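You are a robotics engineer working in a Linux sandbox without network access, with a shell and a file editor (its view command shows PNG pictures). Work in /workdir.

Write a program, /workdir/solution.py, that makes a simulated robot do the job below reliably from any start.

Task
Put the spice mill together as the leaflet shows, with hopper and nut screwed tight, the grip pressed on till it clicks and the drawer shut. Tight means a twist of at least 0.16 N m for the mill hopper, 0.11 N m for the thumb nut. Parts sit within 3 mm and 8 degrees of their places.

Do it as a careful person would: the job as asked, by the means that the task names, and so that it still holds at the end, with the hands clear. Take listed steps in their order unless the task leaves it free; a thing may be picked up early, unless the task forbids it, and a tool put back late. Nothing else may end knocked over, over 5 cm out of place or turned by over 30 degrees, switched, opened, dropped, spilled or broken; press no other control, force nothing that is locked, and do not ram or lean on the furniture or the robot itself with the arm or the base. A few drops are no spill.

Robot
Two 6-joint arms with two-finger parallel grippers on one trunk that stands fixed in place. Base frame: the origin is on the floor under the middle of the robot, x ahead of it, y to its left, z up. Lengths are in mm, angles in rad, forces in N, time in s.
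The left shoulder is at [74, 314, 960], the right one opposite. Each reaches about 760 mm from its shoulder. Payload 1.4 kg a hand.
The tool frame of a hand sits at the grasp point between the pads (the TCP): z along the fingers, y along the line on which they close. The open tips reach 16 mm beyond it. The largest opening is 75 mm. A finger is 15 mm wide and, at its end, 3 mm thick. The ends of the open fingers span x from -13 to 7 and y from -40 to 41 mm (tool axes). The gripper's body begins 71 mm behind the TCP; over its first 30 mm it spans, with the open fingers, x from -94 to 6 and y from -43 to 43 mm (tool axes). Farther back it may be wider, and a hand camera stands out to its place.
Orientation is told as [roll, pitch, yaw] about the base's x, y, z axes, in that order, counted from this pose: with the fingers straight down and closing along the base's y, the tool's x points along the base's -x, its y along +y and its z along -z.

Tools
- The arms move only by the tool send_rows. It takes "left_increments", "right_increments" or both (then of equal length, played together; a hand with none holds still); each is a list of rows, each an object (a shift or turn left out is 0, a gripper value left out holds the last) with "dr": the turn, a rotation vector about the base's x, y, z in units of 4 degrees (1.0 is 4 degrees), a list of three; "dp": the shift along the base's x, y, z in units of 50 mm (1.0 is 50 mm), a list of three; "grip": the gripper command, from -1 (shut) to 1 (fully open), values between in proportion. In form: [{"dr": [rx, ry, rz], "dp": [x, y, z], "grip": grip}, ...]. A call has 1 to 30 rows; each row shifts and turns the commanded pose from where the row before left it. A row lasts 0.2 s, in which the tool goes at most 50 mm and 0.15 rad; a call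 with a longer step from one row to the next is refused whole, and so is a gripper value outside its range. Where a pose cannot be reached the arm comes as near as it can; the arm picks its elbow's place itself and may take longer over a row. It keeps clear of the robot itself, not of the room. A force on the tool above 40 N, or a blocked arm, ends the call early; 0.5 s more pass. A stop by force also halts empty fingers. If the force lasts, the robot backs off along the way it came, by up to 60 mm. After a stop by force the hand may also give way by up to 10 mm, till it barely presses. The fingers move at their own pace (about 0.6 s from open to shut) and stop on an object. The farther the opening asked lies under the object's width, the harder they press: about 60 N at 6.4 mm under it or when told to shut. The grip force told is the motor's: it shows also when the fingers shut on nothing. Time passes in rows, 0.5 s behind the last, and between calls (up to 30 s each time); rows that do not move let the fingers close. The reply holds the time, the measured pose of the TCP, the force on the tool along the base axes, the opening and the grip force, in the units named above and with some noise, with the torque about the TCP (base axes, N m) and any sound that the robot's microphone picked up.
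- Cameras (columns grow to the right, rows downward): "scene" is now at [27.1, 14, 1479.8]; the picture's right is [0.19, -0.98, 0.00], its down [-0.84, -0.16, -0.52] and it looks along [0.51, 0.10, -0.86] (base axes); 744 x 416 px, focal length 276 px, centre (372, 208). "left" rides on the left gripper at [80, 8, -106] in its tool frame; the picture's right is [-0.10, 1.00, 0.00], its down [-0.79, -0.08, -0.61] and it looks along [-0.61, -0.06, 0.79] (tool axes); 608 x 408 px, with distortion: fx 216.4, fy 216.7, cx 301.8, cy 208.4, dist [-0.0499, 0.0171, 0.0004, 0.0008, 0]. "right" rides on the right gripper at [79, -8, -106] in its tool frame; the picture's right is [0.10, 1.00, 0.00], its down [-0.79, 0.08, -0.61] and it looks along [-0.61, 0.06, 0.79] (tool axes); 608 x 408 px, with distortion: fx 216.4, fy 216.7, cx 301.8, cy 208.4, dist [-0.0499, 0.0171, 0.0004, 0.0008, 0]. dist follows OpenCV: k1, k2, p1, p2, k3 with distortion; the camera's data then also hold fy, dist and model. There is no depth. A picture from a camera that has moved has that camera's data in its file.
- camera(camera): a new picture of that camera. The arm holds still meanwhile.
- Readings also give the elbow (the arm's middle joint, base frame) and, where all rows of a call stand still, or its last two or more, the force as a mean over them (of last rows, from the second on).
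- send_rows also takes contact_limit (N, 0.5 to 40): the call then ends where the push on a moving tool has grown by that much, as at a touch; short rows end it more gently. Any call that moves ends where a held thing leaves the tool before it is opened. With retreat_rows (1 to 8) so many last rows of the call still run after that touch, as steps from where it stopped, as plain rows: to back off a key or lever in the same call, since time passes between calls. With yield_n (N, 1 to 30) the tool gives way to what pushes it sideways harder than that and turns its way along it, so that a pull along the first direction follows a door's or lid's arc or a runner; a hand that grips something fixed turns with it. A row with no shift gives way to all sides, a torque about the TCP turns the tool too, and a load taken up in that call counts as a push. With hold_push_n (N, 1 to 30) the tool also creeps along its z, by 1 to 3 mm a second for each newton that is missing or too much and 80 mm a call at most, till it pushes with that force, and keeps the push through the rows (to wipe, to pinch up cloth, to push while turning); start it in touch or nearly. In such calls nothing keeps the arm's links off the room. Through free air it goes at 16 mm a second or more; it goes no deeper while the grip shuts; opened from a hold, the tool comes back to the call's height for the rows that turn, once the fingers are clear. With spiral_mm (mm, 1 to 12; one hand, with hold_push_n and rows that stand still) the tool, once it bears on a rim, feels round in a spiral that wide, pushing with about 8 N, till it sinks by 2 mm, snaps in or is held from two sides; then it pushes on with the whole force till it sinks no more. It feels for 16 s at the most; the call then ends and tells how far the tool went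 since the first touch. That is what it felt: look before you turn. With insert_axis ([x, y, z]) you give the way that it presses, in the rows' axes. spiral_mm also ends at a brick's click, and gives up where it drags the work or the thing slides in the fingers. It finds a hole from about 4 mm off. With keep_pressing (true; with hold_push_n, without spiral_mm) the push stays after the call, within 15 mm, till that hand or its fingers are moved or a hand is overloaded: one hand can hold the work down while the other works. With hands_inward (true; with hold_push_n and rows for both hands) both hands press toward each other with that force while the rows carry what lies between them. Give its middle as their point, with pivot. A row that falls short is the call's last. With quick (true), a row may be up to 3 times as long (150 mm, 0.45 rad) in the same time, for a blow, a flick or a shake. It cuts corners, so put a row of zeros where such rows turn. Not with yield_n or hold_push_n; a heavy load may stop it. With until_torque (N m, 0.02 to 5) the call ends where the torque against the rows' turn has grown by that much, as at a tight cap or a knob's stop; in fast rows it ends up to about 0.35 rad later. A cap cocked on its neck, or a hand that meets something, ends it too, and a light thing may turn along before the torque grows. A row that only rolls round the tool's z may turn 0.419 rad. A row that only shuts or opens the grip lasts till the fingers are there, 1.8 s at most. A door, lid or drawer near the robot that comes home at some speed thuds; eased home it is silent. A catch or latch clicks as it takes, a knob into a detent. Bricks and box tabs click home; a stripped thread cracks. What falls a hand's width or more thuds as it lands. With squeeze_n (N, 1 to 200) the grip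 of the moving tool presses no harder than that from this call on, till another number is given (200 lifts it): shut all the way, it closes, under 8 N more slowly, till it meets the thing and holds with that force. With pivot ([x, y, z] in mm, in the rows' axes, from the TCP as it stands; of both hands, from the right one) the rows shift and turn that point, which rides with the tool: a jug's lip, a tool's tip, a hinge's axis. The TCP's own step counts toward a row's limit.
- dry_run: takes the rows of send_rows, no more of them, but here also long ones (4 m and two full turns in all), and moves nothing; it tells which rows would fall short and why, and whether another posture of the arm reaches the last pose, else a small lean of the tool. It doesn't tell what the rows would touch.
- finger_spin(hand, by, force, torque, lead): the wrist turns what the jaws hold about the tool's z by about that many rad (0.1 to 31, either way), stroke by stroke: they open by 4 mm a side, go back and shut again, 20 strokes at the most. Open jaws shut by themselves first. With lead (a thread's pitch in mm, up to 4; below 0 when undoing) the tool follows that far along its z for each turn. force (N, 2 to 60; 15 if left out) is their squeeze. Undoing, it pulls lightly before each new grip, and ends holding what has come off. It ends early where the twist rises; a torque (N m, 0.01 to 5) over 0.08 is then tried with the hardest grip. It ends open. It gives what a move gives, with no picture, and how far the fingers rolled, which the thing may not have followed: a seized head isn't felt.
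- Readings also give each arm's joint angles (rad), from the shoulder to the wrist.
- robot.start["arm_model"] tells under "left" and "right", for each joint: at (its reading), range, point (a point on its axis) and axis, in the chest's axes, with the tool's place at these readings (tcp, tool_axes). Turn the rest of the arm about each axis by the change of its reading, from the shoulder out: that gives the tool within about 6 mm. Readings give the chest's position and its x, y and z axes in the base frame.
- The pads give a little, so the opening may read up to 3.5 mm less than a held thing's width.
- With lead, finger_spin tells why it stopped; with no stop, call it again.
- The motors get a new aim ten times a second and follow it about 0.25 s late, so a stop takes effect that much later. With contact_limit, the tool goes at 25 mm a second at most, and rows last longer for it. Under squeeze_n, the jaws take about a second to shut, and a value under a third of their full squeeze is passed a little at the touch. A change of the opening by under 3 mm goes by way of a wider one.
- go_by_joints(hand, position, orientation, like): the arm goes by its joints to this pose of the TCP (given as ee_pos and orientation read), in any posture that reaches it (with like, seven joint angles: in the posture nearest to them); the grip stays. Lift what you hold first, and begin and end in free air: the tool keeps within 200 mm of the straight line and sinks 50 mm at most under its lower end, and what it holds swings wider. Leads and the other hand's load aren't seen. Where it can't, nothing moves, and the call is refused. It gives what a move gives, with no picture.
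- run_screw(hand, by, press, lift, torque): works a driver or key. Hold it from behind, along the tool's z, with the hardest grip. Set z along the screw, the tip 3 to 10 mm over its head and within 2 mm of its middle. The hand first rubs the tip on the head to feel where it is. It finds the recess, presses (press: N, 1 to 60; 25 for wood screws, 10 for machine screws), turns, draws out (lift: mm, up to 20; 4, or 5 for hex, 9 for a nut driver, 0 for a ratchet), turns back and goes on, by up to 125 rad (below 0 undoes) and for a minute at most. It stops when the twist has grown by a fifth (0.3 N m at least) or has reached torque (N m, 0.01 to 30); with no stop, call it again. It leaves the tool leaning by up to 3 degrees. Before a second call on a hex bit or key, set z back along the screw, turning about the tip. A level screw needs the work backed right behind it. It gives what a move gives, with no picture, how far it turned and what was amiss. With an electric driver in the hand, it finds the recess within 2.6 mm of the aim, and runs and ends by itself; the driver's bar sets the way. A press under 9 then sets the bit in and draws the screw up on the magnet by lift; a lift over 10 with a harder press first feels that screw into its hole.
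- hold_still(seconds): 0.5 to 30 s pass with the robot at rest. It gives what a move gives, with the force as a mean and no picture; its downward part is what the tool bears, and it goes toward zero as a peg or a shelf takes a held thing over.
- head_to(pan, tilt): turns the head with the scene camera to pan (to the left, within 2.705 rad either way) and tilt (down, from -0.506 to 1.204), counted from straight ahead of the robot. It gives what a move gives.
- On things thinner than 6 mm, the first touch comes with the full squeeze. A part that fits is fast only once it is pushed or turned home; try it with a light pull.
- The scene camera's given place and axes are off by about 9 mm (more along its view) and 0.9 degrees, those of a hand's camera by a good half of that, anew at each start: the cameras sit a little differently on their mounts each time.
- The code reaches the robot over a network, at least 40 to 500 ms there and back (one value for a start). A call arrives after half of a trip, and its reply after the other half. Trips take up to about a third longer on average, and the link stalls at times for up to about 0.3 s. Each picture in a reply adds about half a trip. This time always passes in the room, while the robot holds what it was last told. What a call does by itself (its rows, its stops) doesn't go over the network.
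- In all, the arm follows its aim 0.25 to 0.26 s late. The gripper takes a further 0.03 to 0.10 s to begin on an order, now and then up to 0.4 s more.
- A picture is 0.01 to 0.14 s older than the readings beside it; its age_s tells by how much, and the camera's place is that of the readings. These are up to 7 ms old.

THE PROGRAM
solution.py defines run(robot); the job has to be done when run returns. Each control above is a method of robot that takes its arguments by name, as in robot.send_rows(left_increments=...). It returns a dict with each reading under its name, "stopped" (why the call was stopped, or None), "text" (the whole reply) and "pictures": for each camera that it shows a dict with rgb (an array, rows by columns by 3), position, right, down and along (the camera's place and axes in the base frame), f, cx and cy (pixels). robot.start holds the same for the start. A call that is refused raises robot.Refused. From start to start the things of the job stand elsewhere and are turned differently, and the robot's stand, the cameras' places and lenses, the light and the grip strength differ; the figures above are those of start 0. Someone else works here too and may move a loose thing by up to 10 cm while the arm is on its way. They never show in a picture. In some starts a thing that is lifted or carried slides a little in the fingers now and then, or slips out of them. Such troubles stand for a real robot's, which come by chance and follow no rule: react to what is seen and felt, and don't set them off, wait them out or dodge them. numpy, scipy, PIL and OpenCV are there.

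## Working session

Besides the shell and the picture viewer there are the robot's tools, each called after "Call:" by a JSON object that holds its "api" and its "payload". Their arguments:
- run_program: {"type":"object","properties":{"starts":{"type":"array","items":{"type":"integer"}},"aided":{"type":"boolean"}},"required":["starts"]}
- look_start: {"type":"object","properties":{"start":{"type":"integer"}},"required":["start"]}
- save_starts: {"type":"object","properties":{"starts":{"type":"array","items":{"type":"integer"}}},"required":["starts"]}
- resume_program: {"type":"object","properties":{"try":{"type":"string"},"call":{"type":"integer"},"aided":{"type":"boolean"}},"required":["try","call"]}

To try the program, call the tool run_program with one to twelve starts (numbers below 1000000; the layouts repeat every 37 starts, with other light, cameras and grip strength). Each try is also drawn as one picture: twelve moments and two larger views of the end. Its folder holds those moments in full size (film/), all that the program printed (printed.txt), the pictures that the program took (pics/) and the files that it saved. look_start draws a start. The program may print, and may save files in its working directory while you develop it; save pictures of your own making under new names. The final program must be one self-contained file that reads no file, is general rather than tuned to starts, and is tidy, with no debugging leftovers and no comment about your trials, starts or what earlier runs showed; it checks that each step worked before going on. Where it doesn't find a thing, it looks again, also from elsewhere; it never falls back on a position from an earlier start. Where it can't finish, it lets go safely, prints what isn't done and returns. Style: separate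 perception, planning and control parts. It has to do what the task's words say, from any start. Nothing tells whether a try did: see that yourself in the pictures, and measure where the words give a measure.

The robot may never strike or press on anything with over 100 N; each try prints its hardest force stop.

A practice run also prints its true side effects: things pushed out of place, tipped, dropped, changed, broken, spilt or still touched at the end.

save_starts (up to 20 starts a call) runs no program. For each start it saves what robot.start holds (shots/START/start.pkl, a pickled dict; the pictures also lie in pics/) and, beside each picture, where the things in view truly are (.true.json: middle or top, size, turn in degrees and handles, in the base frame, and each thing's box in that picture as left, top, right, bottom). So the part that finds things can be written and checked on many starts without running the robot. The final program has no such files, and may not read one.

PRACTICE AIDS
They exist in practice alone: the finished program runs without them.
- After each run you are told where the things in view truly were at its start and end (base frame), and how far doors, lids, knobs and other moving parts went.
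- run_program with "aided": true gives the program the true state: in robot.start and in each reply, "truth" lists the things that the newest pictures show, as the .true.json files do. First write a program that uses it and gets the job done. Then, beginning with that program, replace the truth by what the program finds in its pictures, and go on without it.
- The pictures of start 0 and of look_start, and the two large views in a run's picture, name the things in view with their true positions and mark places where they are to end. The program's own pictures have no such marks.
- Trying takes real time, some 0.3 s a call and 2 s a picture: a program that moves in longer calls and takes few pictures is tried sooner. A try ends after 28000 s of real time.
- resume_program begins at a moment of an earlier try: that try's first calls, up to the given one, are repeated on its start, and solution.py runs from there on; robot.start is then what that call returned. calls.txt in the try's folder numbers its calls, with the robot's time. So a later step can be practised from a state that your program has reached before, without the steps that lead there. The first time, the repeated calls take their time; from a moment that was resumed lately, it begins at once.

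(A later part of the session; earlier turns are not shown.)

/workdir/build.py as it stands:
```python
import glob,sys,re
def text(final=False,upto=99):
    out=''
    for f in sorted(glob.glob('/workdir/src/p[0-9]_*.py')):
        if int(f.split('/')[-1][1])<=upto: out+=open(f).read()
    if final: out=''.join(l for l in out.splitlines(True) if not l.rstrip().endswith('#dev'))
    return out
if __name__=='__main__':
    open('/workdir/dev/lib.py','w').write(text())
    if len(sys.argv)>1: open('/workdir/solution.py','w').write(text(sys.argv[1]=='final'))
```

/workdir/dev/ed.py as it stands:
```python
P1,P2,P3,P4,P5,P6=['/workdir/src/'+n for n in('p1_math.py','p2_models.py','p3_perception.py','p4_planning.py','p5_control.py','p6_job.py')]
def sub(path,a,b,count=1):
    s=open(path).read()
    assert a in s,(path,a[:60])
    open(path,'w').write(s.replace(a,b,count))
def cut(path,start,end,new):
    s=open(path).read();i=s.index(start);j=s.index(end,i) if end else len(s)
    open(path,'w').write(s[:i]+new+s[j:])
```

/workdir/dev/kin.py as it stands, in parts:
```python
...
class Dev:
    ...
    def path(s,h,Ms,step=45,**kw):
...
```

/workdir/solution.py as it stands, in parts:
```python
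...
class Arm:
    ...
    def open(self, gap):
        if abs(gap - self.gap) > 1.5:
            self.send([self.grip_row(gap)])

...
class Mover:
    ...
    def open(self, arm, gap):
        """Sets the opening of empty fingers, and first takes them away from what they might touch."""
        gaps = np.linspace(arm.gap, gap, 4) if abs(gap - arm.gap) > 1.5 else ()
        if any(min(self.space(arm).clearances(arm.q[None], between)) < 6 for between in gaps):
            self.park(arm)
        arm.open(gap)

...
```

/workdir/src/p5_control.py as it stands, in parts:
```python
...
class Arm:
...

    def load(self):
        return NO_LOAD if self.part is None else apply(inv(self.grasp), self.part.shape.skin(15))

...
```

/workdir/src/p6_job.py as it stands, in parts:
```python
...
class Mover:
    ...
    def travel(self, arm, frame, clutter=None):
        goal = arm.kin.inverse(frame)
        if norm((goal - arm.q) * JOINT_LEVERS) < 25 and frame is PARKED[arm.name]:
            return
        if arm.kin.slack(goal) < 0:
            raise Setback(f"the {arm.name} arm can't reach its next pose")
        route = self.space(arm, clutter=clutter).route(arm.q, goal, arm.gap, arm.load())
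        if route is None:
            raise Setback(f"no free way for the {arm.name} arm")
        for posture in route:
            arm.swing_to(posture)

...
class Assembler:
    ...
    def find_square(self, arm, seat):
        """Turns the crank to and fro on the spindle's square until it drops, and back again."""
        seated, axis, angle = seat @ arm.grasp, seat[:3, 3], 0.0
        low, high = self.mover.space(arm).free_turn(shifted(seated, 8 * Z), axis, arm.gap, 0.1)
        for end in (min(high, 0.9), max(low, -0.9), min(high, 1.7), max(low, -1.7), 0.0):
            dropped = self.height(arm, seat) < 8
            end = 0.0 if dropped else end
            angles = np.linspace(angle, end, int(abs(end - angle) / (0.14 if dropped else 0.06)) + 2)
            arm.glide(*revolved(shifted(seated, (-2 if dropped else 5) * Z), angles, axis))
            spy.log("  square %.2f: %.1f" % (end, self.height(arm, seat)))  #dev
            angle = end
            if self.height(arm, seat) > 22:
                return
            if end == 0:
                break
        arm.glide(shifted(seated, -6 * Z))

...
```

```bash
cd /workdir && python3 - <<'E'
import sys; sys.path.insert(0,'dev')
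from ed import *
sub(P6,"""        for end in (min(high, 0.9), max(low, -0.9), min(high, 1.7), max(low, -1.7), 0.0):
""","""        for end in [end for end in np.clip([0.9, -0.9, 1.7, -1.7], low, high) if end] + [0.0]:
""")
E
grep -h "STOP.*heard" runs/03*/log.txt | sed 's/.*STOP//' | sed 's/[0-9.]\+/N/g' | sort | uniq -c | sort -rn | head -20; grep -h "TIGHT" runs/03[5-8]*/log.txt | sed 's/.*TIGHT//' | awk '{print $1, $(NF-2),$(NF-1),$NF}' | tr -d '[],' | sort -k4 -n | awk '{printf "%s|",$0} NR%6==0{print ""}'
```

```text
     62  None heard snap
     24  stopped in row N (right hand): the held thing left the tool; the commanded pose is now the measured one heard None
     12  stopped in row N (left hand): the held thing left the tool; the commanded pose is now the measured one heard None
      6  None heard thud
      1  stopped in row N (right hand): the force on the tool passed its limit at N N (the readings are from after the stop); the commanded pose is now the measured one heard None
      1  stopped in row N (left hand): the held thing left the tool; the commanded pose is now the measured one heard thud
6.36 0.13 0.18 0.24|6.62 turns 0.25 0.24|6.34 0.14 0.19 0.25|6.59 0.15 0.13 0.25|6.36 0.14 0.2 0.26|6.52 turns 0.16 0.26|
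6.35 0.16 0.15 0.27|6.38 0.11 0.18 0.27|6.34 0.14 0.24 0.28|6.36 0.2 0.17 0.28|6.37 0.15 0.19 0.28|6.39 0.15 0.14 0.28|
6.39 0.17 0.26 0.28|6.42 0.12 0.23 0.28|6.42 0.23 0.27 0.29|6.37 0.18 0.25 0.3|6.37 0.23 0.16 0.3|6.41 0.15 0.29 0.3|
6.43 0.14 0.21 0.3|6.41 0.21 0.26 0.31|6.41 0.23 0.24 0.31|6.50 0.27 0.3 0.31|6.38 0.21 0.07 0.32|6.39 0.16 0.16 0.32|
6.48 turns 0.21 0.32|7.38 turns 0.28 0.32|6.35 0.25 0.19 0.33|6.37 0.14 0.17 0.33|6.39 0.16 0.2 0.33|6.58 0.17 0.23 0.33|
6.36 0.22 0.28 0.34|6.40 0.1 0.25 0.34|6.40 0.25 0.27 0.34|6.41 0.14 0.3 0.34|6.44 0.19 0.22 0.34|7.36 0.17 0.22 0.34|
6.38 0.24 0.12 0.35|6.50 0.16 0.23 0.35|6.51 turns 0.19 0.35|7.43 0.32 0.24 0.35|6.38 0.17 0.31 0.36|6.37 0.14 0.2 0.37|
6.35 0.13 0.23 0.38|7.48 0.18 0.27 0.38|2.02 0.14 0.26 0.41|2.02 0.22 0.39 0.41|6.40 0.18 0.3 0.41|6.46 0.15 0.14 0.41|
6.41 0.13 0.26 0.42|6.41 0.21 0.29 0.42|6.49 0.26 0.26 0.44|2.00 0.34 0.3 0.45|2.03 0.33 0.3 0.45|2.21 0.26 0.29 0.48|
2.00 0.35 0.28 0.5|2.02 0.28 0.5 0.5|2.02 0.28 0.3 0.52|2.02 0.33 0.32 0.52|2.02 0.35 0.27 0.52|2.24 2.24 turns 0.52|
2.03 0.28 0.3 0.53|2.05 0.15 0.3 0.53|2.01 0.31 0.29 0.54|2.01 0.3 0.21 0.57|2.02 0.28 0.32 0.57|2.01 0.22 0.37 0.59|
2.00 0.34 0.28 0.6|2.01 0.25 0.32 0.6|2.01 2.01 turns 0.6|2.10 0.26 0.29 0.6|2.00 0.31 0.3 0.61|2.01 0.31 0.31 0.61|
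2.01 0.32 0.32 0.61|2.02 0.2 0.15 0.61|2.02 0.27 0.25 0.62|2.00 0.3 0.22 0.63|2.01 0.22 0.27 0.66|2.01 0.34 0.46 0.68|
2.02 0.28 0.34 0.68|2.02 0.31 0.33 0.69|2.00 0.28 0.25 0.7|2.00 0.26 0.23 0.71|2.11 2.11 turns 0.71|2.23 0.28 0.28 0.72|
2.04 0.21 0.36 0.73|2.01 0.26 0.27 0.74|2.02 0.31 0.28 0.74|2.01 0.27 0.45 0.75|2.01 0.27 0.22 0.77|2.02 0.29 0.27 0.77|
2.00 0.28 0.29 0.8|2.00 0.26 0.29 0.82|2.01 0.3 0.24 0.83|2.01 0.32 0.21 0.85|2.00 0.32 0.23 0.86|2.01 0.34 0.21 0.88|
2.00 0.37 0.34 0.89|1.98 0.31 0.28 0.9|2.01 0.28 0.33 0.93|2.22 0.38 0.47 0.99|
```

```bash
cd /workdir && cat src/p1_math.py | sed -n 40,301p
```

```text
def about(axis, angles):
    """Rotation matrices about the x, y or z axis (0, 1 or 2), one for each angle."""
    i, j = (axis + 1) % 3, (axis + 2) % 3
    out = np.zeros(np.shape(angles) + (3, 3))
    out[..., axis, axis] = 1
    out[..., i, i] = out[..., j, j] = np.cos(angles)
    out[..., j, i] = np.sin(angles)
    out[..., i, j] = -out[..., j, i]
    return out


def pose(position=(0, 0, 0), rotation=np.eye(3)):
    out = np.zeros(np.broadcast_shapes(np.shape(position)[:-1], rotation.shape[:-2]) + (4, 4))
    out[..., :3, :3], out[..., :3, 3], out[..., 3, 3] = rotation, position, 1
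    return out


def spun(angles):
    return pose(rotation=about(2, angles))


def inv(frame):
    return pose(-frame[:3, :3].T @ frame[:3, 3], frame[:3, :3].T)


def apply(frame, points):
    """Points taken out of a frame, or out of each of a stack of frames."""
    origin = frame[:3, 3] if frame.ndim == 2 else frame[..., None, :3, 3]
    return np.asarray(points, float) @ frame[..., :3, :3].swapaxes(-1, -2) + origin


def shifted(frame, shift):
    return pose(frame[..., :3, 3] + shift, frame[..., :3, :3])


def turned(frame, vector, centre):
    """The frame turned by a rotation vector about a point."""
    turn = rot(vector)
    return pose(centre + turn @ (frame[:3, 3] - centre), turn @ frame[:3, :3])


def stepped(frame, step, centre):
    """The frame after a step: a shift and a turn about a point, as six numbers."""
    return shifted(turned(frame, step[3:], centre), step[:3])


def step_between(a, b, centre):
    """The step that takes frame a to frame b."""
    motion = b @ inv(a)
    return np.r_[apply(motion, centre) - centre, rotvec(motion)]


def aligned(frame, goal):
    """The frame moved onto the goal's origin and z axis with the least turn."""
    return pose(goal[:3, 3], rot(swing(frame[:3, 2], goal[:3, 2])) @ frame[:3, :3])


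def revolved(frame, angles, centre):
    """The frame turned by each angle about the upright line through a point."""
    return pose(centre) @ spun(angles) @ shifted(frame, -centre)


def swing(a, b):
    """The shortest rotation vector that takes direction a to direction b."""
    axis = np.cross(a, b)
    if norm(axis) < 1e-9 and np.dot(a, b) < 0:
        return np.pi * unit(np.cross(a, X if abs(a[0]) < 0.9 else Y))
    return unit(axis) * np.arctan2(norm(axis), np.dot(a, b))


def angle_between(a, b):
    return np.arctan2(norm(np.cross(a, b)), np.dot(a, b))


def heading(v):
    return np.arctan2(v[1], v[0])


def level(angle):
    """The horizontal unit vector with that heading."""
    return np.array([np.cos(angle), np.sin(angle), 0.0])


def wrap(angle, period=2 * np.pi):
    return (angle + period / 2) % period - period / 2


class Hull:
    """A convex solid, given by its corners."""

    def __init__(self, corners, material):
        self.corners, self.material = np.array(corners, float), material
        hull = ConvexHull(self.corners)
        self.planes = np.unique(hull.equations.round(6), axis=0)
        self.creases = []
        for i, others in enumerate(hull.neighbors):
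            for j in others[others > i]:
                normals = hull.equations[[i, j], :3]
                if normals[0] @ normals[1] < 0.9999:
                    a, b = self.corners[np.intersect1d(hull.simplices[i], hull.simplices[j])]
                    self.creases.append((a, b, unit(normals.sum(0))))

    def placed(self, frame):
        return Hull(apply(frame, self.corners), self.material)

    def cast(self, eye, rays):
        """Distance and surface normal where each ray meets the solid."""
        slope = rays @ self.planes[:, :3].T
        slope[slope == 0] = 1e-12
        t = -(self.planes[:, :3] @ eye + self.planes[:, 3]) / slope
        entries = np.where(slope < 0, t, -np.inf)
        near, far = entries.max(1), np.where(slope > 0, t, np.inf).min(1)
        return np.where((near < far) & (near > 0), near, np.inf), self.planes[entries.argmax(1), :3]

    def distance(self, points):
        return (points @ self.planes[:, :3].T + self.planes[:, 3]).max(1)

    def edges(self, eye, spacing):
        """Points on the edges, with their tangents and outward directions."""
        return [line_samples(a, b, out, spacing) for a, b, out in self.creases]


class Lathe:
    """A solid of revolution; its profile runs counter-clockwise through (radius, height)."""

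    def __init__(self, profile, material, place=None):
        self.profile, self.material = np.array(profile, float), material
        self.place = np.eye(4) if place is None else place
        a, b = self.profile, np.roll(self.profile, -1, 0)
        normals = unit((b - a)[:, ::-1] * [1, -1])
        before = np.roll(normals, 1, 0)
        self.rings = [(p, unit(n + m), n, m) for p, n, m in zip(a, normals, before) if p[0] > 0]
        real = a[:, 0] + b[:, 0] > 0
        self.a, self.b, self.normals = a[real], b[real], normals[real]
        around = np.array([level(t) for t in np.arange(16) * np.pi / 8])
        self.corners = apply(self.place, np.vstack([r * around + z * Z for r, z in a]))

    def placed(self, frame):
        return Lathe(self.profile, self.material, frame @ self.place)

    def cast(self, eye, rays):
        eye, rays = apply(inv(self.place), eye), rays @ self.place[:3, :3]
        (r0, z0), (r1, z1) = self.a.T, self.b.T
        flat = z0 == z1
        taper = (r1 - r0) / np.where(flat, 1, z1 - z0)
        radius, rise = r0 + taper * (eye[2] - z0), rays[:, 2:]
        across, toward = 1 - rise ** 2, rays[:, :2] @ eye[:2, None]
        qa, qb = across - (taper * rise) ** 2, toward - radius * taper * rise
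        with np.errstate(all="ignore"):
            root = np.sqrt(qb ** 2 - qa * (eye[:2] @ eye[:2] - radius ** 2))
            t = np.stack([(-qb - root) / qa, (-qb + root) / qa])
            height = eye[2] + t * rise
            t = np.where((height - z0) * (height - z1) < 0, t, np.inf)
            t = np.where(t > 0, t, np.inf).min(0)
            plane = (z0[flat] - eye[2]) / rise
            reach = eye[:2] @ eye[:2] + plane * (2 * toward + plane * across)
            on_ring = (reach - r0[flat] ** 2) * (reach - r1[flat] ** 2) < 0
            t[:, flat] = np.where(on_ring & (plane > 0), plane, np.inf)
        near, normal = t.min(1), self.normals[t.argmin(1)]
        radial = unit(eye[:2] + rays[:, :2] * np.minimum(near, 1e6)[:, None])
        return near, np.c_[radial * normal[:, :1], normal[:, 1]] @ self.place[:3, :3].T

    def distance(self, points):
        points = apply(inv(self.place), points)
        flat = np.c_[np.hypot(points[:, 0], points[:, 1]), points[:, 2]][:, None] - self.a
        along = self.b - self.a
        share = np.clip((flat * along).sum(2) / (along ** 2).sum(1), 0, 1)
        gaps = norm(flat - share[..., None] * along, axis=2).min(1)
        with np.errstate(all="ignore"):
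            crossing = flat[..., 1] / along[:, 1]
            crossed = (crossing >= 0) & (crossing < 1) & (crossing * along[:, 0] > flat[..., 0])
        return np.where(crossed.sum(1) % 2, -gaps, gaps)

    def edges(self, eye, spacing):
        eye, found = apply(inv(self.place), eye), []
        for (r, z), out, _, _ in self.rings:
            count = max(10, int(2 * np.pi * r / spacing))
            t = (np.arange(count) + 0.5) * 2 * np.pi / count
            radial = np.c_[np.cos(t), np.sin(t), 0 * t]
            found.append((r * radial + z * Z, np.cross(Z, radial), out[0] * radial + out[1] * Z))
        for a, b, n in zip(self.a, self.b, self.normals):
            cosine = (n @ a - n[1] * eye[2]) / (n[0] * norm(eye[:2]) + 1e-9)
            if n[0] > 0.05 and abs(cosine) < 1:
                for side in (-1, 1):
                    radial = level(heading(eye) + side * np.arccos(cosine))
                    found.append(line_samples(a[0] * radial + a[1] * Z, b[0] * radial + b[1] * Z,
                                              n[0] * radial + n[1] * Z, spacing))
        turn = self.place[:3, :3].T
        return [(apply(self.place, p), t @ turn, n @ turn) for p, t, n in found]


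def line_samples(a, b, outward, spacing):
    count = int(norm(b - a) / spacing + 0.5)
    steps = (np.arange(count)[:, None] + 0.5) / max(count, 1)
    return a + steps * (b - a), np.tile(unit(b - a), (count, 1)), np.tile(outward, (count, 1))


def box(xs, ys, zs, material):
    return Hull(list(itertools.product(xs, ys, zs)), material)


class Shape:
    """A rigid thing made of solids."""

    def __init__(self, *solids):
        self.solids = solids
        self.balls = []
        for solid in solids:
            middle = (solid.corners.min(0) + solid.corners.max(0)) / 2
            self.balls.append((middle, 1.02 * norm(solid.corners - middle, axis=1).max()))
        self.corners = np.vstack([solid.corners for solid in solids])
        self.low, self.high = self.corners.min(0), self.corners.max(0)
        self.middle = (self.low + self.high) / 2
        self.radius = norm(self.corners - self.middle, axis=1).max()
        bulk = np.bincount([solid.material for solid in solids],
                           [np.ptp(solid.corners, axis=0).prod() for solid in solids])
        self.materials, self.colour = np.flatnonzero(bulk), bulk.argmax()

    def distance(self, points, within):
        """How far the points lie outside; exact only where that is less than `within`."""
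        out = np.full(len(points), np.inf)
        within = np.broadcast_to(within, out.shape)

        def close_to(corners, among):
            for axis in (2, 1, 0):
                values, margin = points[among, axis], within[among]
                among = among[(values > corners[:, axis].min() - margin)
                              & (values < corners[:, axis].max() + margin)]
            return among

        around = close_to(self.corners, np.arange(len(points)))
        for solid in self.solids if len(around) else ():
            near = close_to(solid.corners, around)
            out[near] = np.minimum(out[near], solid.distance(points[near]))
        return out

    @functools.cache
    def skin(self, spacing):
        """Points spread over the edges of the solids, about one to a cube of this size."""
        points = np.vstack([edge[0] for solid in self.solids
                            for edge in solid.edges(1e4 * X, spacing / 2)] + [self.corners])
        points = points[np.argsort(-norm(points - self.middle, axis=1))]
        return points[np.unique((points / spacing).round(), axis=0, return_index=True)[1]]


def cast(things, rays):
    """Shoots rays from the origin at (shape, pose) pairs: distance, normal, material, thing."""
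    depth, normals = np.full(len(rays), np.inf), np.zeros((len(rays), 3))
    material, owner = np.zeros(len(rays), int), np.full(len(rays), -1)
    for index, (shape, frame) in enumerate(things):
        eye, local = inv(frame)[:3, 3], rays @ frame[:3, :3]
        for solid, (middle, radius) in zip(shape.solids, shape.balls):
            to_ball = middle - eye
            near = np.flatnonzero(to_ball @ to_ball - (local @ to_ball) ** 2 < radius ** 2)
            if len(near):
                t, normal = solid.cast(eye, local[near])
                hit = t < depth[near]
                near = near[hit]
                depth[near], normals[near] = t[hit], normal[hit] @ frame[:3, :3].T
                material[near], owner[near] = solid.material, index
    return depth, normals, material, owner
```

```bash
cd /workdir && python3 build.py final && python3 dev/names.py; grep -n "spy\|#dev\|truth\|open(" solution.py | head -30; awk 'length>120' solution.py | wc -l; python3 -c "import ast;ast.parse(open('solution.py').read())"; cat dev/names.py | head -40
```

```text
unused local eye in edges
unused local spacing in edges
unused local around in __init__
unused local turn in edges
unused local gap in fingers
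unused local spare in fingers
unused local side in fingers
unused local z in fingers
unused local elbow in balls
unused local motor in balls
unused local back in cast
unused local spacing in outline
unused local outward in ways_to_lie
unused local prior in sharpened
unused local least in detect
unused local ways in locate
unused local count in locate
unused local middle in confirmed
unused local view in best_of
unused local shape in best_of
unused local priors in best_of
unused local others in best_of
unused local mount in find_fingers
unused local cuff in find_fingers
unused local index in solve
unused local free in run_lengths
unused local way in run_lengths
unused local ways in mount_costs
unused local lift in plan_move
unused local least in via_rests
unused local to_go in via_rests
unused local seat in plan_steadying
unused local without in spaces
unused local point in lambda
unused local misfits in calibrate
unused local reach in look_at
unused local bearing in look_at
unused local trust in ways
unused local point in lambda
stored, never read set()
lines 2794 longest 120
1743:    def open(self, gap):
1950:    def open(self, arm, gap):
1955:        arm.open(gap)
2027:                arm.open(gap)
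2064:            self.mover.open(arm, 75)
2290:            arm.open(75)
2326:                arm.open(min(75, arm.gap + 16))
2395:        self.mover.open(arm, max(grasp.gap, 50))
2412:        arm.open(gap)
2531:            self.mover.open(arm, max(grasp.gap, 55))
2682:            helper.open(36)
2701:        helper.open(44)
2705:        helper.open(36)
2708:        helper.open(23)
2733:            mover.open(arm, 50)
0
"""poor man's pyflakes: undefined globals, unused globals/attributes, long lines"""
import ast,builtins,symtable,sys,re
sys.path.insert(0,'/workdir');import build
src=build.text(True);top=symtable.symtable(src,'s','exec');defined={s.get_name() for s in top.get_symbols() if s.is_assigned() or s.is_imported() or s.is_namespace()}
def walk(t):
    for s in t.get_symbols():
        if s.is_global() and s.is_referenced() and s.get_name() not in defined and not hasattr(builtins,s.get_name()): print('undefined',s.get_name(),'in',t.get_name())
        if t.get_type()=='function' and s.is_local() and not s.is_referenced() and s.get_name() not in('_','self') and not any(s.get_name() in c.get_identifiers() for c in t.get_children()) and not s.get_name().startswith('.'): print('unused local',s.get_name(),'in',t.get_name())
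    for c in t.get_children(): walk(c)
walk(top)
for n in sorted(defined):
    if len(re.findall(r'\b%s\b'%n,src))<2: print('unused global',n)
tree=ast.parse(src);attrs={n.attr for n in ast.walk(tree) if isinstance(n,ast.Attribute) and isinstance(n.ctx,ast.Load)}
stored={n.attr for n in ast.walk(tree) if isinstance(n,ast.Attribute) and isinstance(n.ctx,ast.Store)}
meths=set()
for c in ast.walk(tree):
    if isinstance(c,ast.ClassDef):
        for f in c.body:
            if isinstance(f,ast.FunctionDef):
                meths.add(f.name)
                if f.name not in attrs and not f.name.startswith('__'): print('unused method',c.name,f.name)
            if isinstance(f,ast.AnnAssign): meths.add(f.target.id)
            if isinstance(f,ast.Assign): meths|={n.id for n in ast.walk(f.targets[0]) if isinstance(n,ast.Name)}
print('stored, never read',stored-attrs)
own=('self','arm','world','observer','mover','body','helper','part','fit','view','move','grasp','space','hold','thread','kin','calibration')
for n in ast.walk(tree):
    if isinstance(n,ast.Attribute) and (getattr(n.value,'id',None) in own or getattr(n.value,'attr',None) in own) and n.attr not in meths|stored: print('unknown attribute',n.attr,n.lineno)
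print('lines',src.count('\n'),'longest',max(map(len,src.splitlines())))
```

```bash
cd /workdir && sed -i 's/\b\(arm\|helper\|mover\)\.open(/\1.set_gap(/g; s/def open(self/def set_gap(self/; s/arm\.load()/arm.cargo()/; s/def load(self)/def cargo(self)/' src/p5_control.py src/p6_job.py && grep -n "open(\|load(" src/*.py dev/spy.py | grep -v "spy.py" ; python3 build.py final && python3 dev/names.py | grep -v "unused local"; python3 -c "import solution"; cp solution.py /tmp/final_039.py
```

```text
stored, never read set()
lines 2794 longest 120
```

Call:
{"api": "run_program", "payload": {"starts": [1020,1021,1022,1023,1024,1025,1026,1027,1028,1029,1030,1031]}}

```text
start 1020: the program ran to its end; ended at 932 s after 502 calls; force stops 0; side effects: none; picture: runs/039_start1020/film.png
truly, at the start (base frame, mm): spice mill case middle [505.0, 137.0, 796.0], turned -90.0 degrees; spice drawer middle [438.0, -52.0, 774.0], turned 47.0 degrees; ring burr middle [619.0, 390.0, 764.0], turned -11.0 degrees; burr spindle middle [550.0, 297.0, 814.0], turned -90.0 degrees; hopper cover middle [359.0, 241.0, 762.0], turned -173.0 degrees; thrust collar middle [463.0, 505.0, 746.0], turned 37.0 degrees; mill crank middle [416.0, -207.0, 762.0], turned -96.0 degrees; mill hopper middle [512.0, 379.0, 777.0], turned 155.0 degrees; thumb nut middle [379.0, 82.0, 762.0], turned 45.0 degrees; crank grip middle [539.0, -134.0, 771.0], turned 27.0 degrees; pastry board middle [460.0, 137.0, 753.0], turned -90.0 degrees
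truly, at the end (base frame, mm): spice mill case middle [505.0, 137.0, 796.0], turned -90.0 degrees; spice drawer middle [488.0, 137.0, 786.0], turned -90.0 degrees; hopper cover middle [510.0, 136.0, 885.0], turned -178.0 degrees; thrust collar middle [510.0, 136.0, 901.0], turned 2.0 degrees; mill crank middle [510.0, 100.0, 921.0], turned -90.0 degrees; mill hopper middle [510.0, 137.0, 854.0], turned 114.0 degrees; thumb nut middle [510.0, 135.0, 933.0], turned -46.0 degrees; crank grip middle [510.0, 65.0, 937.0], turned 74.0 degrees
Trying again: the hopper slipped out of the fingers.
Trying again: the cover slipped out of the fingers.
The spice mill is put together.

start 1021: the program ran to its end; ended at 1000 s after 459 calls; force stops 0; side effects: none; picture: runs/039_start1021/film.png
truly, at the start (base frame, mm): spice mill case middle [434.0, 66.0, 796.0], turned -90.0 degrees; spice drawer middle [327.0, -43.0, 774.0], turned -124.0 degrees; ring burr middle [506.0, 384.0, 764.0], turned -38.0 degrees; burr spindle middle [479.0, 226.0, 814.0], turned -90.0 degrees; hopper cover middle [369.0, 216.0, 762.0], turned -90.0 degrees; thrust collar middle [272.0, 206.0, 757.0], turned -46.0 degrees; mill crank middle [504.0, -148.0, 766.0], turned 71.0 degrees; mill hopper middle [385.0, 398.0, 774.0], turned -24.0 degrees; thumb nut middle [397.0, -240.0, 762.0], turned -72.0 degrees; crank grip middle [412.0, -143.0, 771.0], turned 115.0 degrees; pastry board middle [389.0, 66.0, 753.0], turned -90.0 degrees; mill leaflet middle [702.0, 70.0, 873.0], turned -89.0 degrees
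truly, at the end (base frame, mm): spice mill case middle [434.0, 67.0, 796.0], turned -90.0 degrees; spice drawer middle [417.0, 66.0, 786.0], turned -90.0 degrees; hopper cover middle [439.0, 65.0, 885.0], turned -98.0 degrees; thrust collar middle [439.0, 65.0, 901.0], turned -84.0 degrees; mill crank middle [440.0, 29.0, 921.0], turned -89.0 degrees; mill hopper middle [439.0, 67.0, 854.0], turned -144.0 degrees; thumb nut middle [439.0, 63.0, 933.0], turned -135.0 degrees; crank grip middle [440.0, -7.0, 936.0], turned -175.0 degrees
Trying again: the fingers met something on their way down.
The spice mill is put together.

start 1022: the program ran to its end; ended at 947 s after 441 calls; force stops 0; side effects: none; picture: runs/039_start1022/film.png
truly, at the start (base frame, mm): spice mill case middle [469.0, 173.0, 796.0], turned -90.0 degrees; spice drawer middle [346.0, -51.0, 774.0], turned 14.0 degrees; ring burr middle [434.0, 437.0, 764.0], turned -110.0 degrees; burr spindle middle [514.0, 333.0, 814.0], turned -90.0 degrees; hopper cover middle [586.0, 479.0, 762.0], turned -119.0 degrees; thrust collar middle [286.0, 278.0, 757.0], turned -17.0 degrees; mill crank middle [533.0, -137.0, 766.0], turned 135.0 degrees; mill hopper middle [301.0, 483.0, 777.0], turned 64.0 degrees; thumb nut middle [432.0, -172.0, 751.0], turned -179.0 degrees; crank grip middle [327.0, -169.0, 759.0], turned -10.0 degrees; pastry board middle [424.0, 173.0, 753.0], turned -90.0 degrees
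truly, at the end (base frame, mm): spice mill case middle [470.0, 173.0, 796.0], turned -90.0 degrees; spice drawer middle [452.0, 172.0, 786.0], turned -90.0 degrees; hopper cover middle [475.0, 171.0, 885.0], turned -142.0 degrees; thrust collar middle [475.0, 171.0, 901.0], turned 40.0 degrees; mill crank middle [475.0, 135.0, 921.0], turned -90.0 degrees; mill hopper middle [475.0, 173.0, 854.0], turned -7.0 degrees; thumb nut middle [475.0, 170.0, 933.0], turned 171.0 degrees; crank grip middle [475.0, 99.0, 936.0], turned 3.0 degrees
The spice mill is put together.

start 1023: the program ran to its end; ended at 973 s after 449 calls; force stops 0; side effects: none; picture: runs/039_start1023/film.png
truly, at the start (base frame, mm): spice mill case middle [505.0, 66.0, 796.0], turned -90.0 degrees; spice drawer middle [384.0, -96.0, 774.0], turned 154.0 degrees; ring burr middle [332.0, 187.0, 764.0], turned 57.0 degrees; burr spindle middle [550.0, 226.0, 814.0], turned -90.0 degrees; hopper cover middle [364.0, 274.0, 762.0], turned -132.0 degrees; thrust collar middle [638.0, 329.0, 753.0], turned 21.0 degrees; mill crank middle [518.0, -270.0, 754.0], turned -9.0 degrees; mill hopper middle [445.0, 358.0, 777.0], turned 57.0 degrees; thumb nut middle [315.0, 29.0, 762.0], turned -77.0 degrees; crank grip middle [602.0, -172.0, 771.0], turned -57.0 degrees
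truly, at the end (base frame, mm): spice mill case middle [505.0, 66.0, 796.0], turned -90.0 degrees; spice drawer middle [488.0, 66.0, 786.0], turned -90.0 degrees; burr spindle middle [511.0, 65.0, 877.0], turned 173.0 degrees; hopper cover middle [510.0, 65.0, 885.0], turned -158.0 degrees; thrust collar middle [510.0, 65.0, 901.0], turned 22.0 degrees; mill crank middle [512.0, 30.0, 921.0], turned -89.0 degrees; mill hopper middle [510.0, 66.0, 854.0], turned 21.0 degrees; thumb nut middle [511.0, 64.0, 933.0], turned 172.0 degrees; crank grip middle [512.0, -6.0, 936.0], turned 8.0 degrees
The spice mill is put together.

start 1024: the program ran to its end; ended at 1297 s after 600 calls; force stops 0; side effects: none; picture: runs/039_start1024/film.png
truly, at the start (base frame, mm): spice mill case middle [575.0, -4.0, 796.0], turned -90.0 degrees; spice drawer middle [694.0, -252.0, 774.0], turned 52.0 degrees; ring burr middle [535.0, 247.0, 764.0], turned 78.0 degrees; burr spindle middle [620.0, 156.0, 814.0], turned -90.0 degrees; hopper cover middle [425.0, 175.0, 762.0], turned -72.0 degrees; thrust collar middle [379.0, -25.0, 757.0], turned 63.0 degrees; mill crank middle [433.0, -340.0, 757.0], turned 180.0 degrees; mill hopper middle [576.0, 328.0, 774.0], turned -139.0 degrees; thumb nut middle [385.0, -234.0, 762.0], turned 65.0 degrees; crank grip middle [530.0, -303.0, 771.0], turned -170.0 degrees; pastry board middle [530.0, -4.0, 753.0], turned -90.0 degrees
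truly, at the end (base frame, mm): spice mill case middle [576.0, -4.0, 796.0], turned -90.0 degrees; spice drawer middle [558.0, -4.0, 786.0], turned -90.0 degrees; hopper cover middle [581.0, -5.0, 885.0], turned -83.0 degrees; thrust collar middle [581.0, -6.0, 901.0], turned 86.0 degrees; mill crank middle [581.0, -41.0, 921.0], turned -89.0 degrees; mill hopper middle [581.0, -4.0, 854.0], turned 119.0 degrees; thumb nut middle [580.0, -7.0, 933.0], turned 9.0 degrees; crank grip middle [581.0, -77.0, 936.0], turned -98.0 degrees
The spice mill is put together.

start 1025: the program ran to its end; ended at 935 s after 453 calls; force stops 0; side effects: none; picture: runs/039_start1025/film.png
truly, at the start (base frame, mm): spice mill case middle [437.0, 137.0, 796.0], turned -89.0 degrees; spice drawer middle [294.0, -37.0, 774.0], turned -121.0 degrees; ring burr middle [489.0, 364.0, 764.0], turned -44.0 degrees; burr spindle middle [479.0, 298.0, 814.0], turned -89.0 degrees; hopper cover middle [401.0, 476.0, 757.0], turned -139.0 degrees; thrust collar middle [433.0, 327.0, 757.0], turned -37.0 degrees; mill crank middle [520.0, -114.0, 766.0], turned -141.0 degrees; mill hopper middle [341.0, 320.0, 777.0], turned 26.0 degrees; thumb nut middle [279.0, -209.0, 750.0], turned -25.0 degrees; crank grip middle [252.0, 180.0, 771.0], turned -172.0 degrees; pastry board middle [392.0, 137.0, 753.0], turned -89.0 degrees
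truly, at the end (base frame, mm): spice mill case middle [437.0, 137.0, 796.0], turned -89.0 degrees; spice drawer middle [420.0, 137.0, 786.0], turned -89.0 degrees; hopper cover middle [442.0, 137.0, 885.0], turned 99.0 degrees; thrust collar middle [442.0, 137.0, 901.0], turned -52.0 degrees; mill crank middle [442.0, 101.0, 921.0], turned -89.0 degrees; mill hopper middle [442.0, 137.0, 854.0], turned -20.0 degrees; thumb nut middle [442.0, 136.0, 933.0], turned -27.0 degrees; crank grip middle [443.0, 65.0, 937.0], turned -177.0 degrees
Trying again: the fingers met something on their way down.
The spice mill is put together.

start 1026: the program ran to its end; ended at 975 s after 435 calls; force stops 0; side effects: none; picture: runs/039_start1026/film.png
truly, at the start (base frame, mm): spice mill case middle [469.0, 102.0, 796.0], turned -90.0 degrees; spice drawer middle [478.0, -235.0, 772.0], turned 163.0 degrees; ring burr middle [484.0, 380.0, 764.0], turned 105.0 degrees; burr spindle middle [514.0, 262.0, 814.0], turned -90.0 degrees; hopper cover middle [404.0, 252.0, 762.0], turned -90.0 degrees; thrust collar middle [433.0, 335.0, 757.0], turned -109.0 degrees; mill crank middle [406.0, -158.0, 766.0], turned 41.0 degrees; mill hopper middle [378.0, 396.0, 777.0], turned -49.0 degrees; thumb nut middle [556.0, -105.0, 762.0], turned 149.0 degrees; crank grip middle [274.0, 117.0, 771.0], turned 131.0 degrees
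truly, at the end (base frame, mm): spice mill case middle [470.0, 102.0, 796.0], turned -90.0 degrees; spice drawer middle [452.0, 101.0, 786.0], turned -90.0 degrees; hopper cover middle [475.0, 101.0, 885.0], turned -97.0 degrees; thrust collar middle [475.0, 101.0, 901.0], turned -128.0 degrees; mill crank middle [475.0, 65.0, 921.0], turned -90.0 degrees; mill hopper middle [475.0, 102.0, 854.0], turned -92.0 degrees; thumb nut middle [475.0, 100.0, 933.0], turned 27.0 degrees; crank grip middle [475.0, 29.0, 937.0], turned 125.0 degrees
The spice mill is put together.

start 1027: the program ran to its end; ended at 935 s after 403 calls; force stops 0; side effects: none; picture: runs/039_start1027/film.png
truly, at the start (base frame, mm): spice mill case middle [469.0, 173.0, 796.0], turned -90.0 degrees; spice drawer middle [424.0, -53.0, 774.0], turned 20.0 degrees; ring burr middle [539.0, 455.0, 764.0], turned -18.0 degrees; burr spindle middle [514.0, 333.0, 814.0], turned -90.0 degrees; hopper cover middle [404.0, 323.0, 762.0], turned -90.0 degrees; thrust collar middle [342.0, 279.0, 757.0], turned -99.0 degrees; mill crank middle [529.0, -129.0, 766.0], turned -61.0 degrees; mill hopper middle [459.0, 519.0, 771.0], turned 150.0 degrees; thumb nut middle [555.0, -80.0, 762.0], turned 180.0 degrees; crank grip middle [273.0, -62.0, 771.0], turned -33.0 degrees; pastry board middle [424.0, 173.0, 753.0], turned -90.0 degrees; mill leaflet middle [727.0, 186.0, 873.0], turned -91.0 degrees
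truly, at the end (base frame, mm): spice mill case middle [470.0, 173.0, 796.0], turned -90.0 degrees; spice drawer middle [452.0, 173.0, 786.0], turned -90.0 degrees; hopper cover middle [475.0, 171.0, 885.0], turned -112.0 degrees; thrust collar middle [475.0, 171.0, 901.0], turned -112.0 degrees; mill crank middle [475.0, 136.0, 921.0], turned -90.0 degrees; mill hopper middle [475.0, 172.0, 854.0], turned 45.0 degrees; thumb nut middle [475.0, 170.0, 933.0], turned 117.0 degrees; crank grip middle [475.0, 100.0, 936.0], turned -31.0 degrees
The spice mill is put together.

start 1028: the program ran to its end; ended at 866 s after 395 calls; force stops 0; side effects: none; picture: runs/039_start1028/film.png
truly, at the start (base frame, mm): spice mill case middle [434.0, 137.0, 796.0], turned -90.0 degrees; spice drawer middle [304.0, -13.0, 774.0], turned -90.0 degrees; ring burr middle [395.0, 452.0, 764.0], turned 89.0 degrees; burr spindle middle [479.0, 297.0, 814.0], turned -90.0 degrees; hopper cover middle [267.0, 363.0, 762.0], turned 40.0 degrees; thrust collar middle [272.0, 260.0, 757.0], turned 148.0 degrees; mill crank middle [495.0, -146.0, 766.0], turned 156.0 degrees; mill hopper middle [363.0, 286.0, 777.0], turned 141.0 degrees; thumb nut middle [516.0, -42.0, 762.0], turned -153.0 degrees; crank grip middle [470.0, -62.0, 771.0], turned -124.0 degrees; pastry board middle [389.0, 137.0, 753.0], turned -90.0 degrees; mill leaflet middle [695.0, 144.0, 873.0], turned -91.0 degrees
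truly, at the end (base frame, mm): spice mill case middle [434.0, 137.0, 796.0], turned -90.0 degrees; spice drawer middle [416.0, 137.0, 786.0], turned -91.0 degrees; hopper cover middle [439.0, 136.0, 885.0], turned -61.0 degrees; thrust collar middle [439.0, 136.0, 901.0], turned -169.0 degrees; mill crank middle [440.0, 100.0, 921.0], turned -90.0 degrees; mill hopper middle [439.0, 137.0, 854.0], turned 118.0 degrees; thumb nut middle [439.0, 134.0, 933.0], turned 63.0 degrees; crank grip middle [440.0, 64.0, 936.0], turned -163.0 degrees
Trying again: the fingers met something on their way down.
The spice mill is put together.

start 1029: the program ran to its end; ended at 1159 s after 490 calls; force stops 0; side effects: none; picture: runs/039_start1029/film.png
truly, at the start (base frame, mm): spice mill case middle [505.0, 66.0, 796.0], turned -90.0 degrees; spice drawer middle [380.0, -66.0, 774.0], turned -17.0 degrees; ring burr middle [583.0, 294.0, 764.0], turned -78.0 degrees; burr spindle middle [550.0, 226.0, 814.0], turned -90.0 degrees; hopper cover middle [366.0, 146.0, 762.0], turned -148.0 degrees; thrust collar middle [378.0, 225.0, 757.0], turned 127.0 degrees; mill crank middle [431.0, -226.0, 766.0], turned 38.0 degrees; mill hopper middle [436.0, 267.0, 777.0], turned 57.0 degrees; thumb nut middle [313.0, -182.0, 762.0], turned -6.0 degrees; crank grip middle [610.0, -163.0, 771.0], turned 162.0 degrees; pastry board middle [460.0, 66.0, 753.0], turned -90.0 degrees
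truly, at the end (base frame, mm): spice mill case middle [505.0, 66.0, 796.0], turned -90.0 degrees; spice drawer middle [488.0, 66.0, 786.0], turned -90.0 degrees; burr spindle middle [511.0, 65.0, 877.0], turned 172.0 degrees; hopper cover middle [510.0, 66.0, 885.0], turned -134.0 degrees; thrust collar middle [510.0, 65.0, 901.0], turned 118.0 degrees; mill crank middle [511.0, 30.0, 921.0], turned -90.0 degrees; mill hopper middle [510.0, 66.0, 854.0], turned 26.0 degrees; thumb nut middle [511.0, 64.0, 933.0], turned -81.0 degrees; crank grip middle [511.0, -6.0, 936.0], turned -148.0 degrees
Trying again: the drawer slipped out of the fingers.
The spice mill is put together.

start 1030: the program ran to its end; ended at 1077 s after 513 calls; force stops 0; side effects: none; picture: runs/039_start1030/film.png
truly, at the start (base frame, mm): spice mill case middle [505.0, 137.0, 796.0], turned -90.0 degrees; spice drawer middle [558.0, -65.0, 774.0], turned -165.0 degrees; ring burr middle [552.0, 487.0, 752.0], turned 16.0 degrees; burr spindle middle [550.0, 297.0, 814.0], turned -90.0 degrees; hopper cover middle [394.0, 292.0, 762.0], turned -18.0 degrees; thrust collar middle [383.0, 471.0, 754.0], turned -178.0 degrees; mill crank middle [350.0, -195.0, 763.0], turned 144.0 degrees; mill hopper middle [472.0, 414.0, 777.0], turned -134.0 degrees; thumb nut middle [422.0, -211.0, 751.0], turned -33.0 degrees; crank grip middle [522.0, -165.0, 771.0], turned -24.0 degrees; pastry board middle [460.0, 137.0, 753.0], turned -90.0 degrees
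truly, at the end (base frame, mm): spice mill case middle [506.0, 137.0, 796.0], turned -90.0 degrees; spice drawer middle [488.0, 137.0, 786.0], turned -90.0 degrees; burr spindle middle [511.0, 136.0, 877.0], turned 173.0 degrees; hopper cover middle [511.0, 136.0, 885.0], turned -46.0 degrees; thrust collar middle [511.0, 136.0, 901.0], turned 137.0 degrees; mill crank middle [511.0, 100.0, 921.0], turned -89.0 degrees; mill hopper middle [511.0, 137.0, 854.0], turned -159.0 degrees; thumb nut middle [511.0, 134.0, 933.0], turned -45.0 degrees; crank grip middle [512.0, 64.0, 936.0], turned -4.0 degrees
The spice mill is put together.

start 1031: the program ran to its end; ended at 1053 s after 555 calls; force stops 0; side effects: none; picture: runs/039_start1031/film.png
truly, at the start (base frame, mm): spice mill case middle [540.0, 31.0, 796.0], turned -90.0 degrees; spice drawer middle [396.0, -145.0, 774.0], turned 35.0 degrees; ring burr middle [628.0, 335.0, 764.0], turned 79.0 degrees; burr spindle middle [585.0, 191.0, 814.0], turned -90.0 degrees; hopper cover middle [517.0, 227.0, 762.0], turned -96.0 degrees; thrust collar middle [354.0, 40.0, 757.0], turned -137.0 degrees; mill crank middle [471.0, -224.0, 766.0], turned 61.0 degrees; mill hopper middle [411.0, 342.0, 777.0], turned -12.0 degrees; thumb nut middle [407.0, 102.0, 762.0], turned -50.0 degrees; crank grip middle [564.0, -272.0, 771.0], turned -119.0 degrees; pastry board middle [495.0, 31.0, 753.0], turned -90.0 degrees
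truly, at the end (base frame, mm): spice mill case middle [540.0, 31.0, 796.0], turned -90.0 degrees; spice drawer middle [522.0, 31.0, 786.0], turned -90.0 degrees; burr spindle middle [546.0, 30.0, 877.0], turned 173.0 degrees; hopper cover middle [545.0, 30.0, 885.0], turned -118.0 degrees; thrust collar middle [545.0, 30.0, 901.0], turned -154.0 degrees; mill crank middle [546.0, -5.0, 921.0], turned -89.0 degrees; mill hopper middle [545.0, 31.0, 854.0], turned -20.0 degrees; thumb nut middle [546.0, 29.0, 933.0], turned -153.0 degrees; crank grip middle [547.0, -41.0, 937.0], turned -64.0 degrees
The spice mill is put together.
```

View /workdir/runs/039_start1021/film.png

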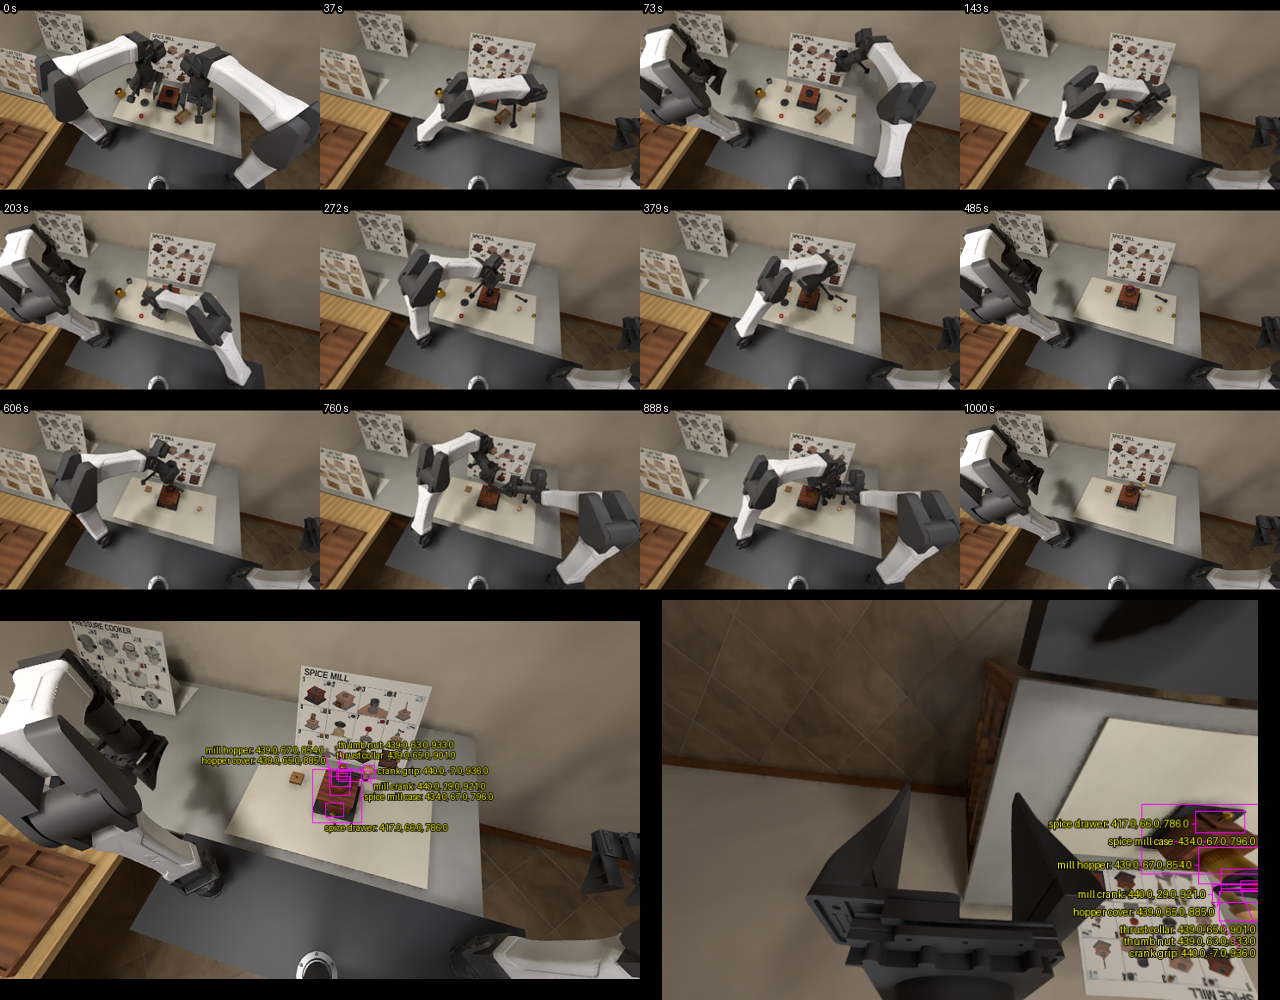

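```bash
cd /workdir && ls runs/039_start1021 && head -c 1500 runs/039_start1021/calls.txt; echo; cd dev; python3 - <<'E'
import glob,pickle,numpy as np
np.set_printoptions(precision=1,suppress=True,linewidth=200)
first=True
for r in sorted(glob.glob('../runs/03[78]_*')):
    fs=sorted(glob.glob(r+'/view_*.pkl'))
    d=pickle.load(open(fs[-1],'rb'));T=d['truth']
    if first: print(T['thumb nut']);first=False
    c=T['spice mill case'];yaw=np.radians(c['yaw']);ax=np.array(c['centre'][:2])+5*np.array([-np.sin(yaw),np.cos(yaw)])
    s=r[-12:]
    for n in ('mill hopper','hopper cover','thrust collar','thumb nut'):
        t=T[n];s+=' %s %s t%s p%d'%(n[-5:],np.array(t['centre'][:2])-ax,t['tilt'],len(fs)-t['pic'])
    print(s)
E
```

```text
calls.txt
film
film.png
pics
printed.txt
solution.py
1 3.9 s send_rows
2 8.8 s send_rows
3 8.9 s camera
4 17.7 s send_rows
5 17.9 s camera
6 19.6 s send_rows
7 23.1 s send_rows
8 23.3 s camera
9 24.9 s send_rows
10 29.6 s send_rows
11 29.8 s camera
12 31.6 s send_rows
13 36.8 s send_rows
14 37.0 s camera
15 39.0 s send_rows
16 42.1 s send_rows
17 42.3 s camera
18 49.2 s send_rows
19 54.1 s send_rows
20 54.3 s camera
21 56.3 s send_rows
22 59.4 s send_rows
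23 59.5 s camera
24 61.5 s send_rows
25 66.4 s send_rows
26 66.6 s camera
27 68.8 s send_rows
28 73.1 s send_rows
29 73.2 s camera
30 75.4 s send_rows
31 78.1 s send_rows
32 78.3 s camera
33 83.5 s send_rows
34 88.7 s send_rows
35 88.8 s camera
36 91.4 s send_rows
37 91.5 s camera
38 94.5 s send_rows
39 99.2 s send_rows
40 99.4 s camera
41 101.9 s send_rows
42 102.1 s camera
43 105.8 s send_rows
44 106.0 s camera
45 136.3 s camera
46 143.5 s send_rows
47 144.4 s send_rows
48 144.6 s camera
49 146.2 s send_rows
50 147.1 s send_rows
51 148.7 s send_rows
52 150.3 s send_rows
53 151.6 s send_rows
54 153.8 s send_rows
55 155.3 s send_rows
56 156.4 s send_rows
57 156.5 s camera
58 158.6 s send_rows
59 163.7 s send_rows
60 165.2 s send_rows
61 166.5 s send_rows
62 169.3 s send_rows
63 173.2 s send_rows
64 174.4 s send_rows
65 180.5 s send_rows
66 180.6 s camera
67 182.4 s send_rows
68 183.7 s send_rows
69 184.6 s send_rows
70 185.5 s send_rows
71 187.0 s send_rows
72 188.5 s send_rows
73 190.3 s send_rows
74 192.1 s send_rows
75 193.2 s send_rows
76 193.4 s camera
77 195.2 s send_row
{'name': 'thumb nut', 'centre': [404.0, 100.0, 933.0], 'size': [24.0, 23.0, 21.0], 'yaw': -170.0, 'tilt': 1, 'foot_top_z': [922.0, 943.0], 'pic': 56}
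037_start299 opper [0. 0.] t0 p1 cover [0. 0.] t0 p1 ollar [0. 0.] t0 p1 b nut [ 0. -2.] t1 p1
037_start302 opper [0. 0.] t0 p1 cover [0. 0.] t0 p1 ollar [ 0. -1.] t0 p1 b nut [ 0. -2.] t1 p1
037_start308 opper [0. 0.] t0 p1 cover [ 0. -1.] t0 p1 ollar [ 0. -1.] t0 p1 b nut [ 0. -2.] t1 p1
037_start309 opper [0. 0.] t0 p1 cover [ 0. -1.] t0 p1 ollar [ 0. -1.] t0 p1 b nut [ 0. -2.] t1 p1
037_start311 opper [0. 0.] t0 p1 cover [ 0. -1.] t0 p1 ollar [ 0. -1.] t0 p1 b nut [ 0. -2.] t2 p1
037_start312 opper [0. 0.] t0 p1 cover [ 1. -1.] t0 p1 ollar [ 1. -2.] t0 p1 b nut [ 0. -3.] t1 p1
037_start313 opper [0. 0.] t0 p1 cover [ 0. -1.] t0 p1 ollar [ 0. -1.] t0 p1 b nut [ 0. -2.] t1 p1
037_start314 opper [0. 0.] t0 p1 cover [ 0. -1.] t0 p1 ollar [ 0. -2.] t0 p1 b nut [ 0. -3.] t2 p1
037_start316 opper [ 0. -0.] t0 p1 cover [ 0. -1.] t0 p1 ollar [-1. -1.] t0 p1 b nut [-1. -2.] t1 p1
037_start317 opper [0. 0.] t0 p1 cover [ 0. -1.] t0 p1 ollar [ 0. -1.] t0 p1 b nut [ 0. -2.] t1 p1
037_start318 opper [0. 0.] t0 p1 cover [ 0. -1.] t0 p1 ollar [ 0. -1.] t0 p1 b nut [ 0. -3.] t2 p1
037_start319 opper [0. 0.] t0 p1 cover [ 0. -1.] t0 p1 ollar [ 1. -1.] t0 p1 b nut [ -43. -345.] t90 p1
038_start320 opper [0. 0.] t0 p1 cover [ 0. -1.] t0 p1 ollar [ 0. -1.] t0 p1 b nut [ 1. -2.] t1 p1
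038_start323 opper [0. 0.] t0 p1 cover [ 0. -1.] t0 p1 ollar [ 0. -1.] t0 p1 b nut [ 0. -3.] t2 p1
038_start325 opper [0. 0.] t0 p1 cover [ 0. -1.] t0 p1 ollar [ 0. -1.] t0 p1 b nut [ 0. -2.] t1 p1
038_start326 opper [0. 0.] t0 p1 cover [ 0. -1.] t0 p1 ollar [ 0. -1.] t0 p1 b nut [ 1. -2.] t1 p1
038_start327 opper [0. 0.] t0 p1 cover [0. 1.] t0 p1 ollar [0. 1.] t0 p1 b nut [ -88. -348.] t90 p1
038_start329 opper [0. 0.] t0 p1 cover [ 0. -1.] t0 p1 ollar [ 0. -1.] t0 p1 b nut [ 0. -2.] t1 p1
038_start333 opper [0. 0.] t0 p1 cover [0. 0.] t0 p1 ollar [-1. -1.] t0 p1 b nut [-1. -2.] t1 p1
038_start334 opper [0. 0.] t0 p1 cover [ 0. -1.] t0 p1 ollar [ 0. -1.] t0 p1 b nut [ 0. -2.] t2 p1
038_start335 opper [ 0.  -0.1] t0 p1 cover [ 0.  -1.1] t0 p1 ollar [ 0.  -2.1] t0 p1 b nut [ 0.  -3.1] t2 p1
038_start337 opper [0. 0.] t0 p1 cover [ 1. -1.] t0 p1 ollar [ 0. -2.] t0 p1 b nut [ 1. -3.] t2 p1
038_start338 opper [0. 0.] t0 p1 cover [ 0. -1.] t0 p1 ollar [ 0. -1.] t0 p1 b nut [ 0. -2.] t1 p1
038_start340 opper [0. 0.] t0 p1 cover [ 0. -1.] t0 p1 ollar [ 0. -2.] t0 p1 b nut [ 0. -3.] t2 p1
```

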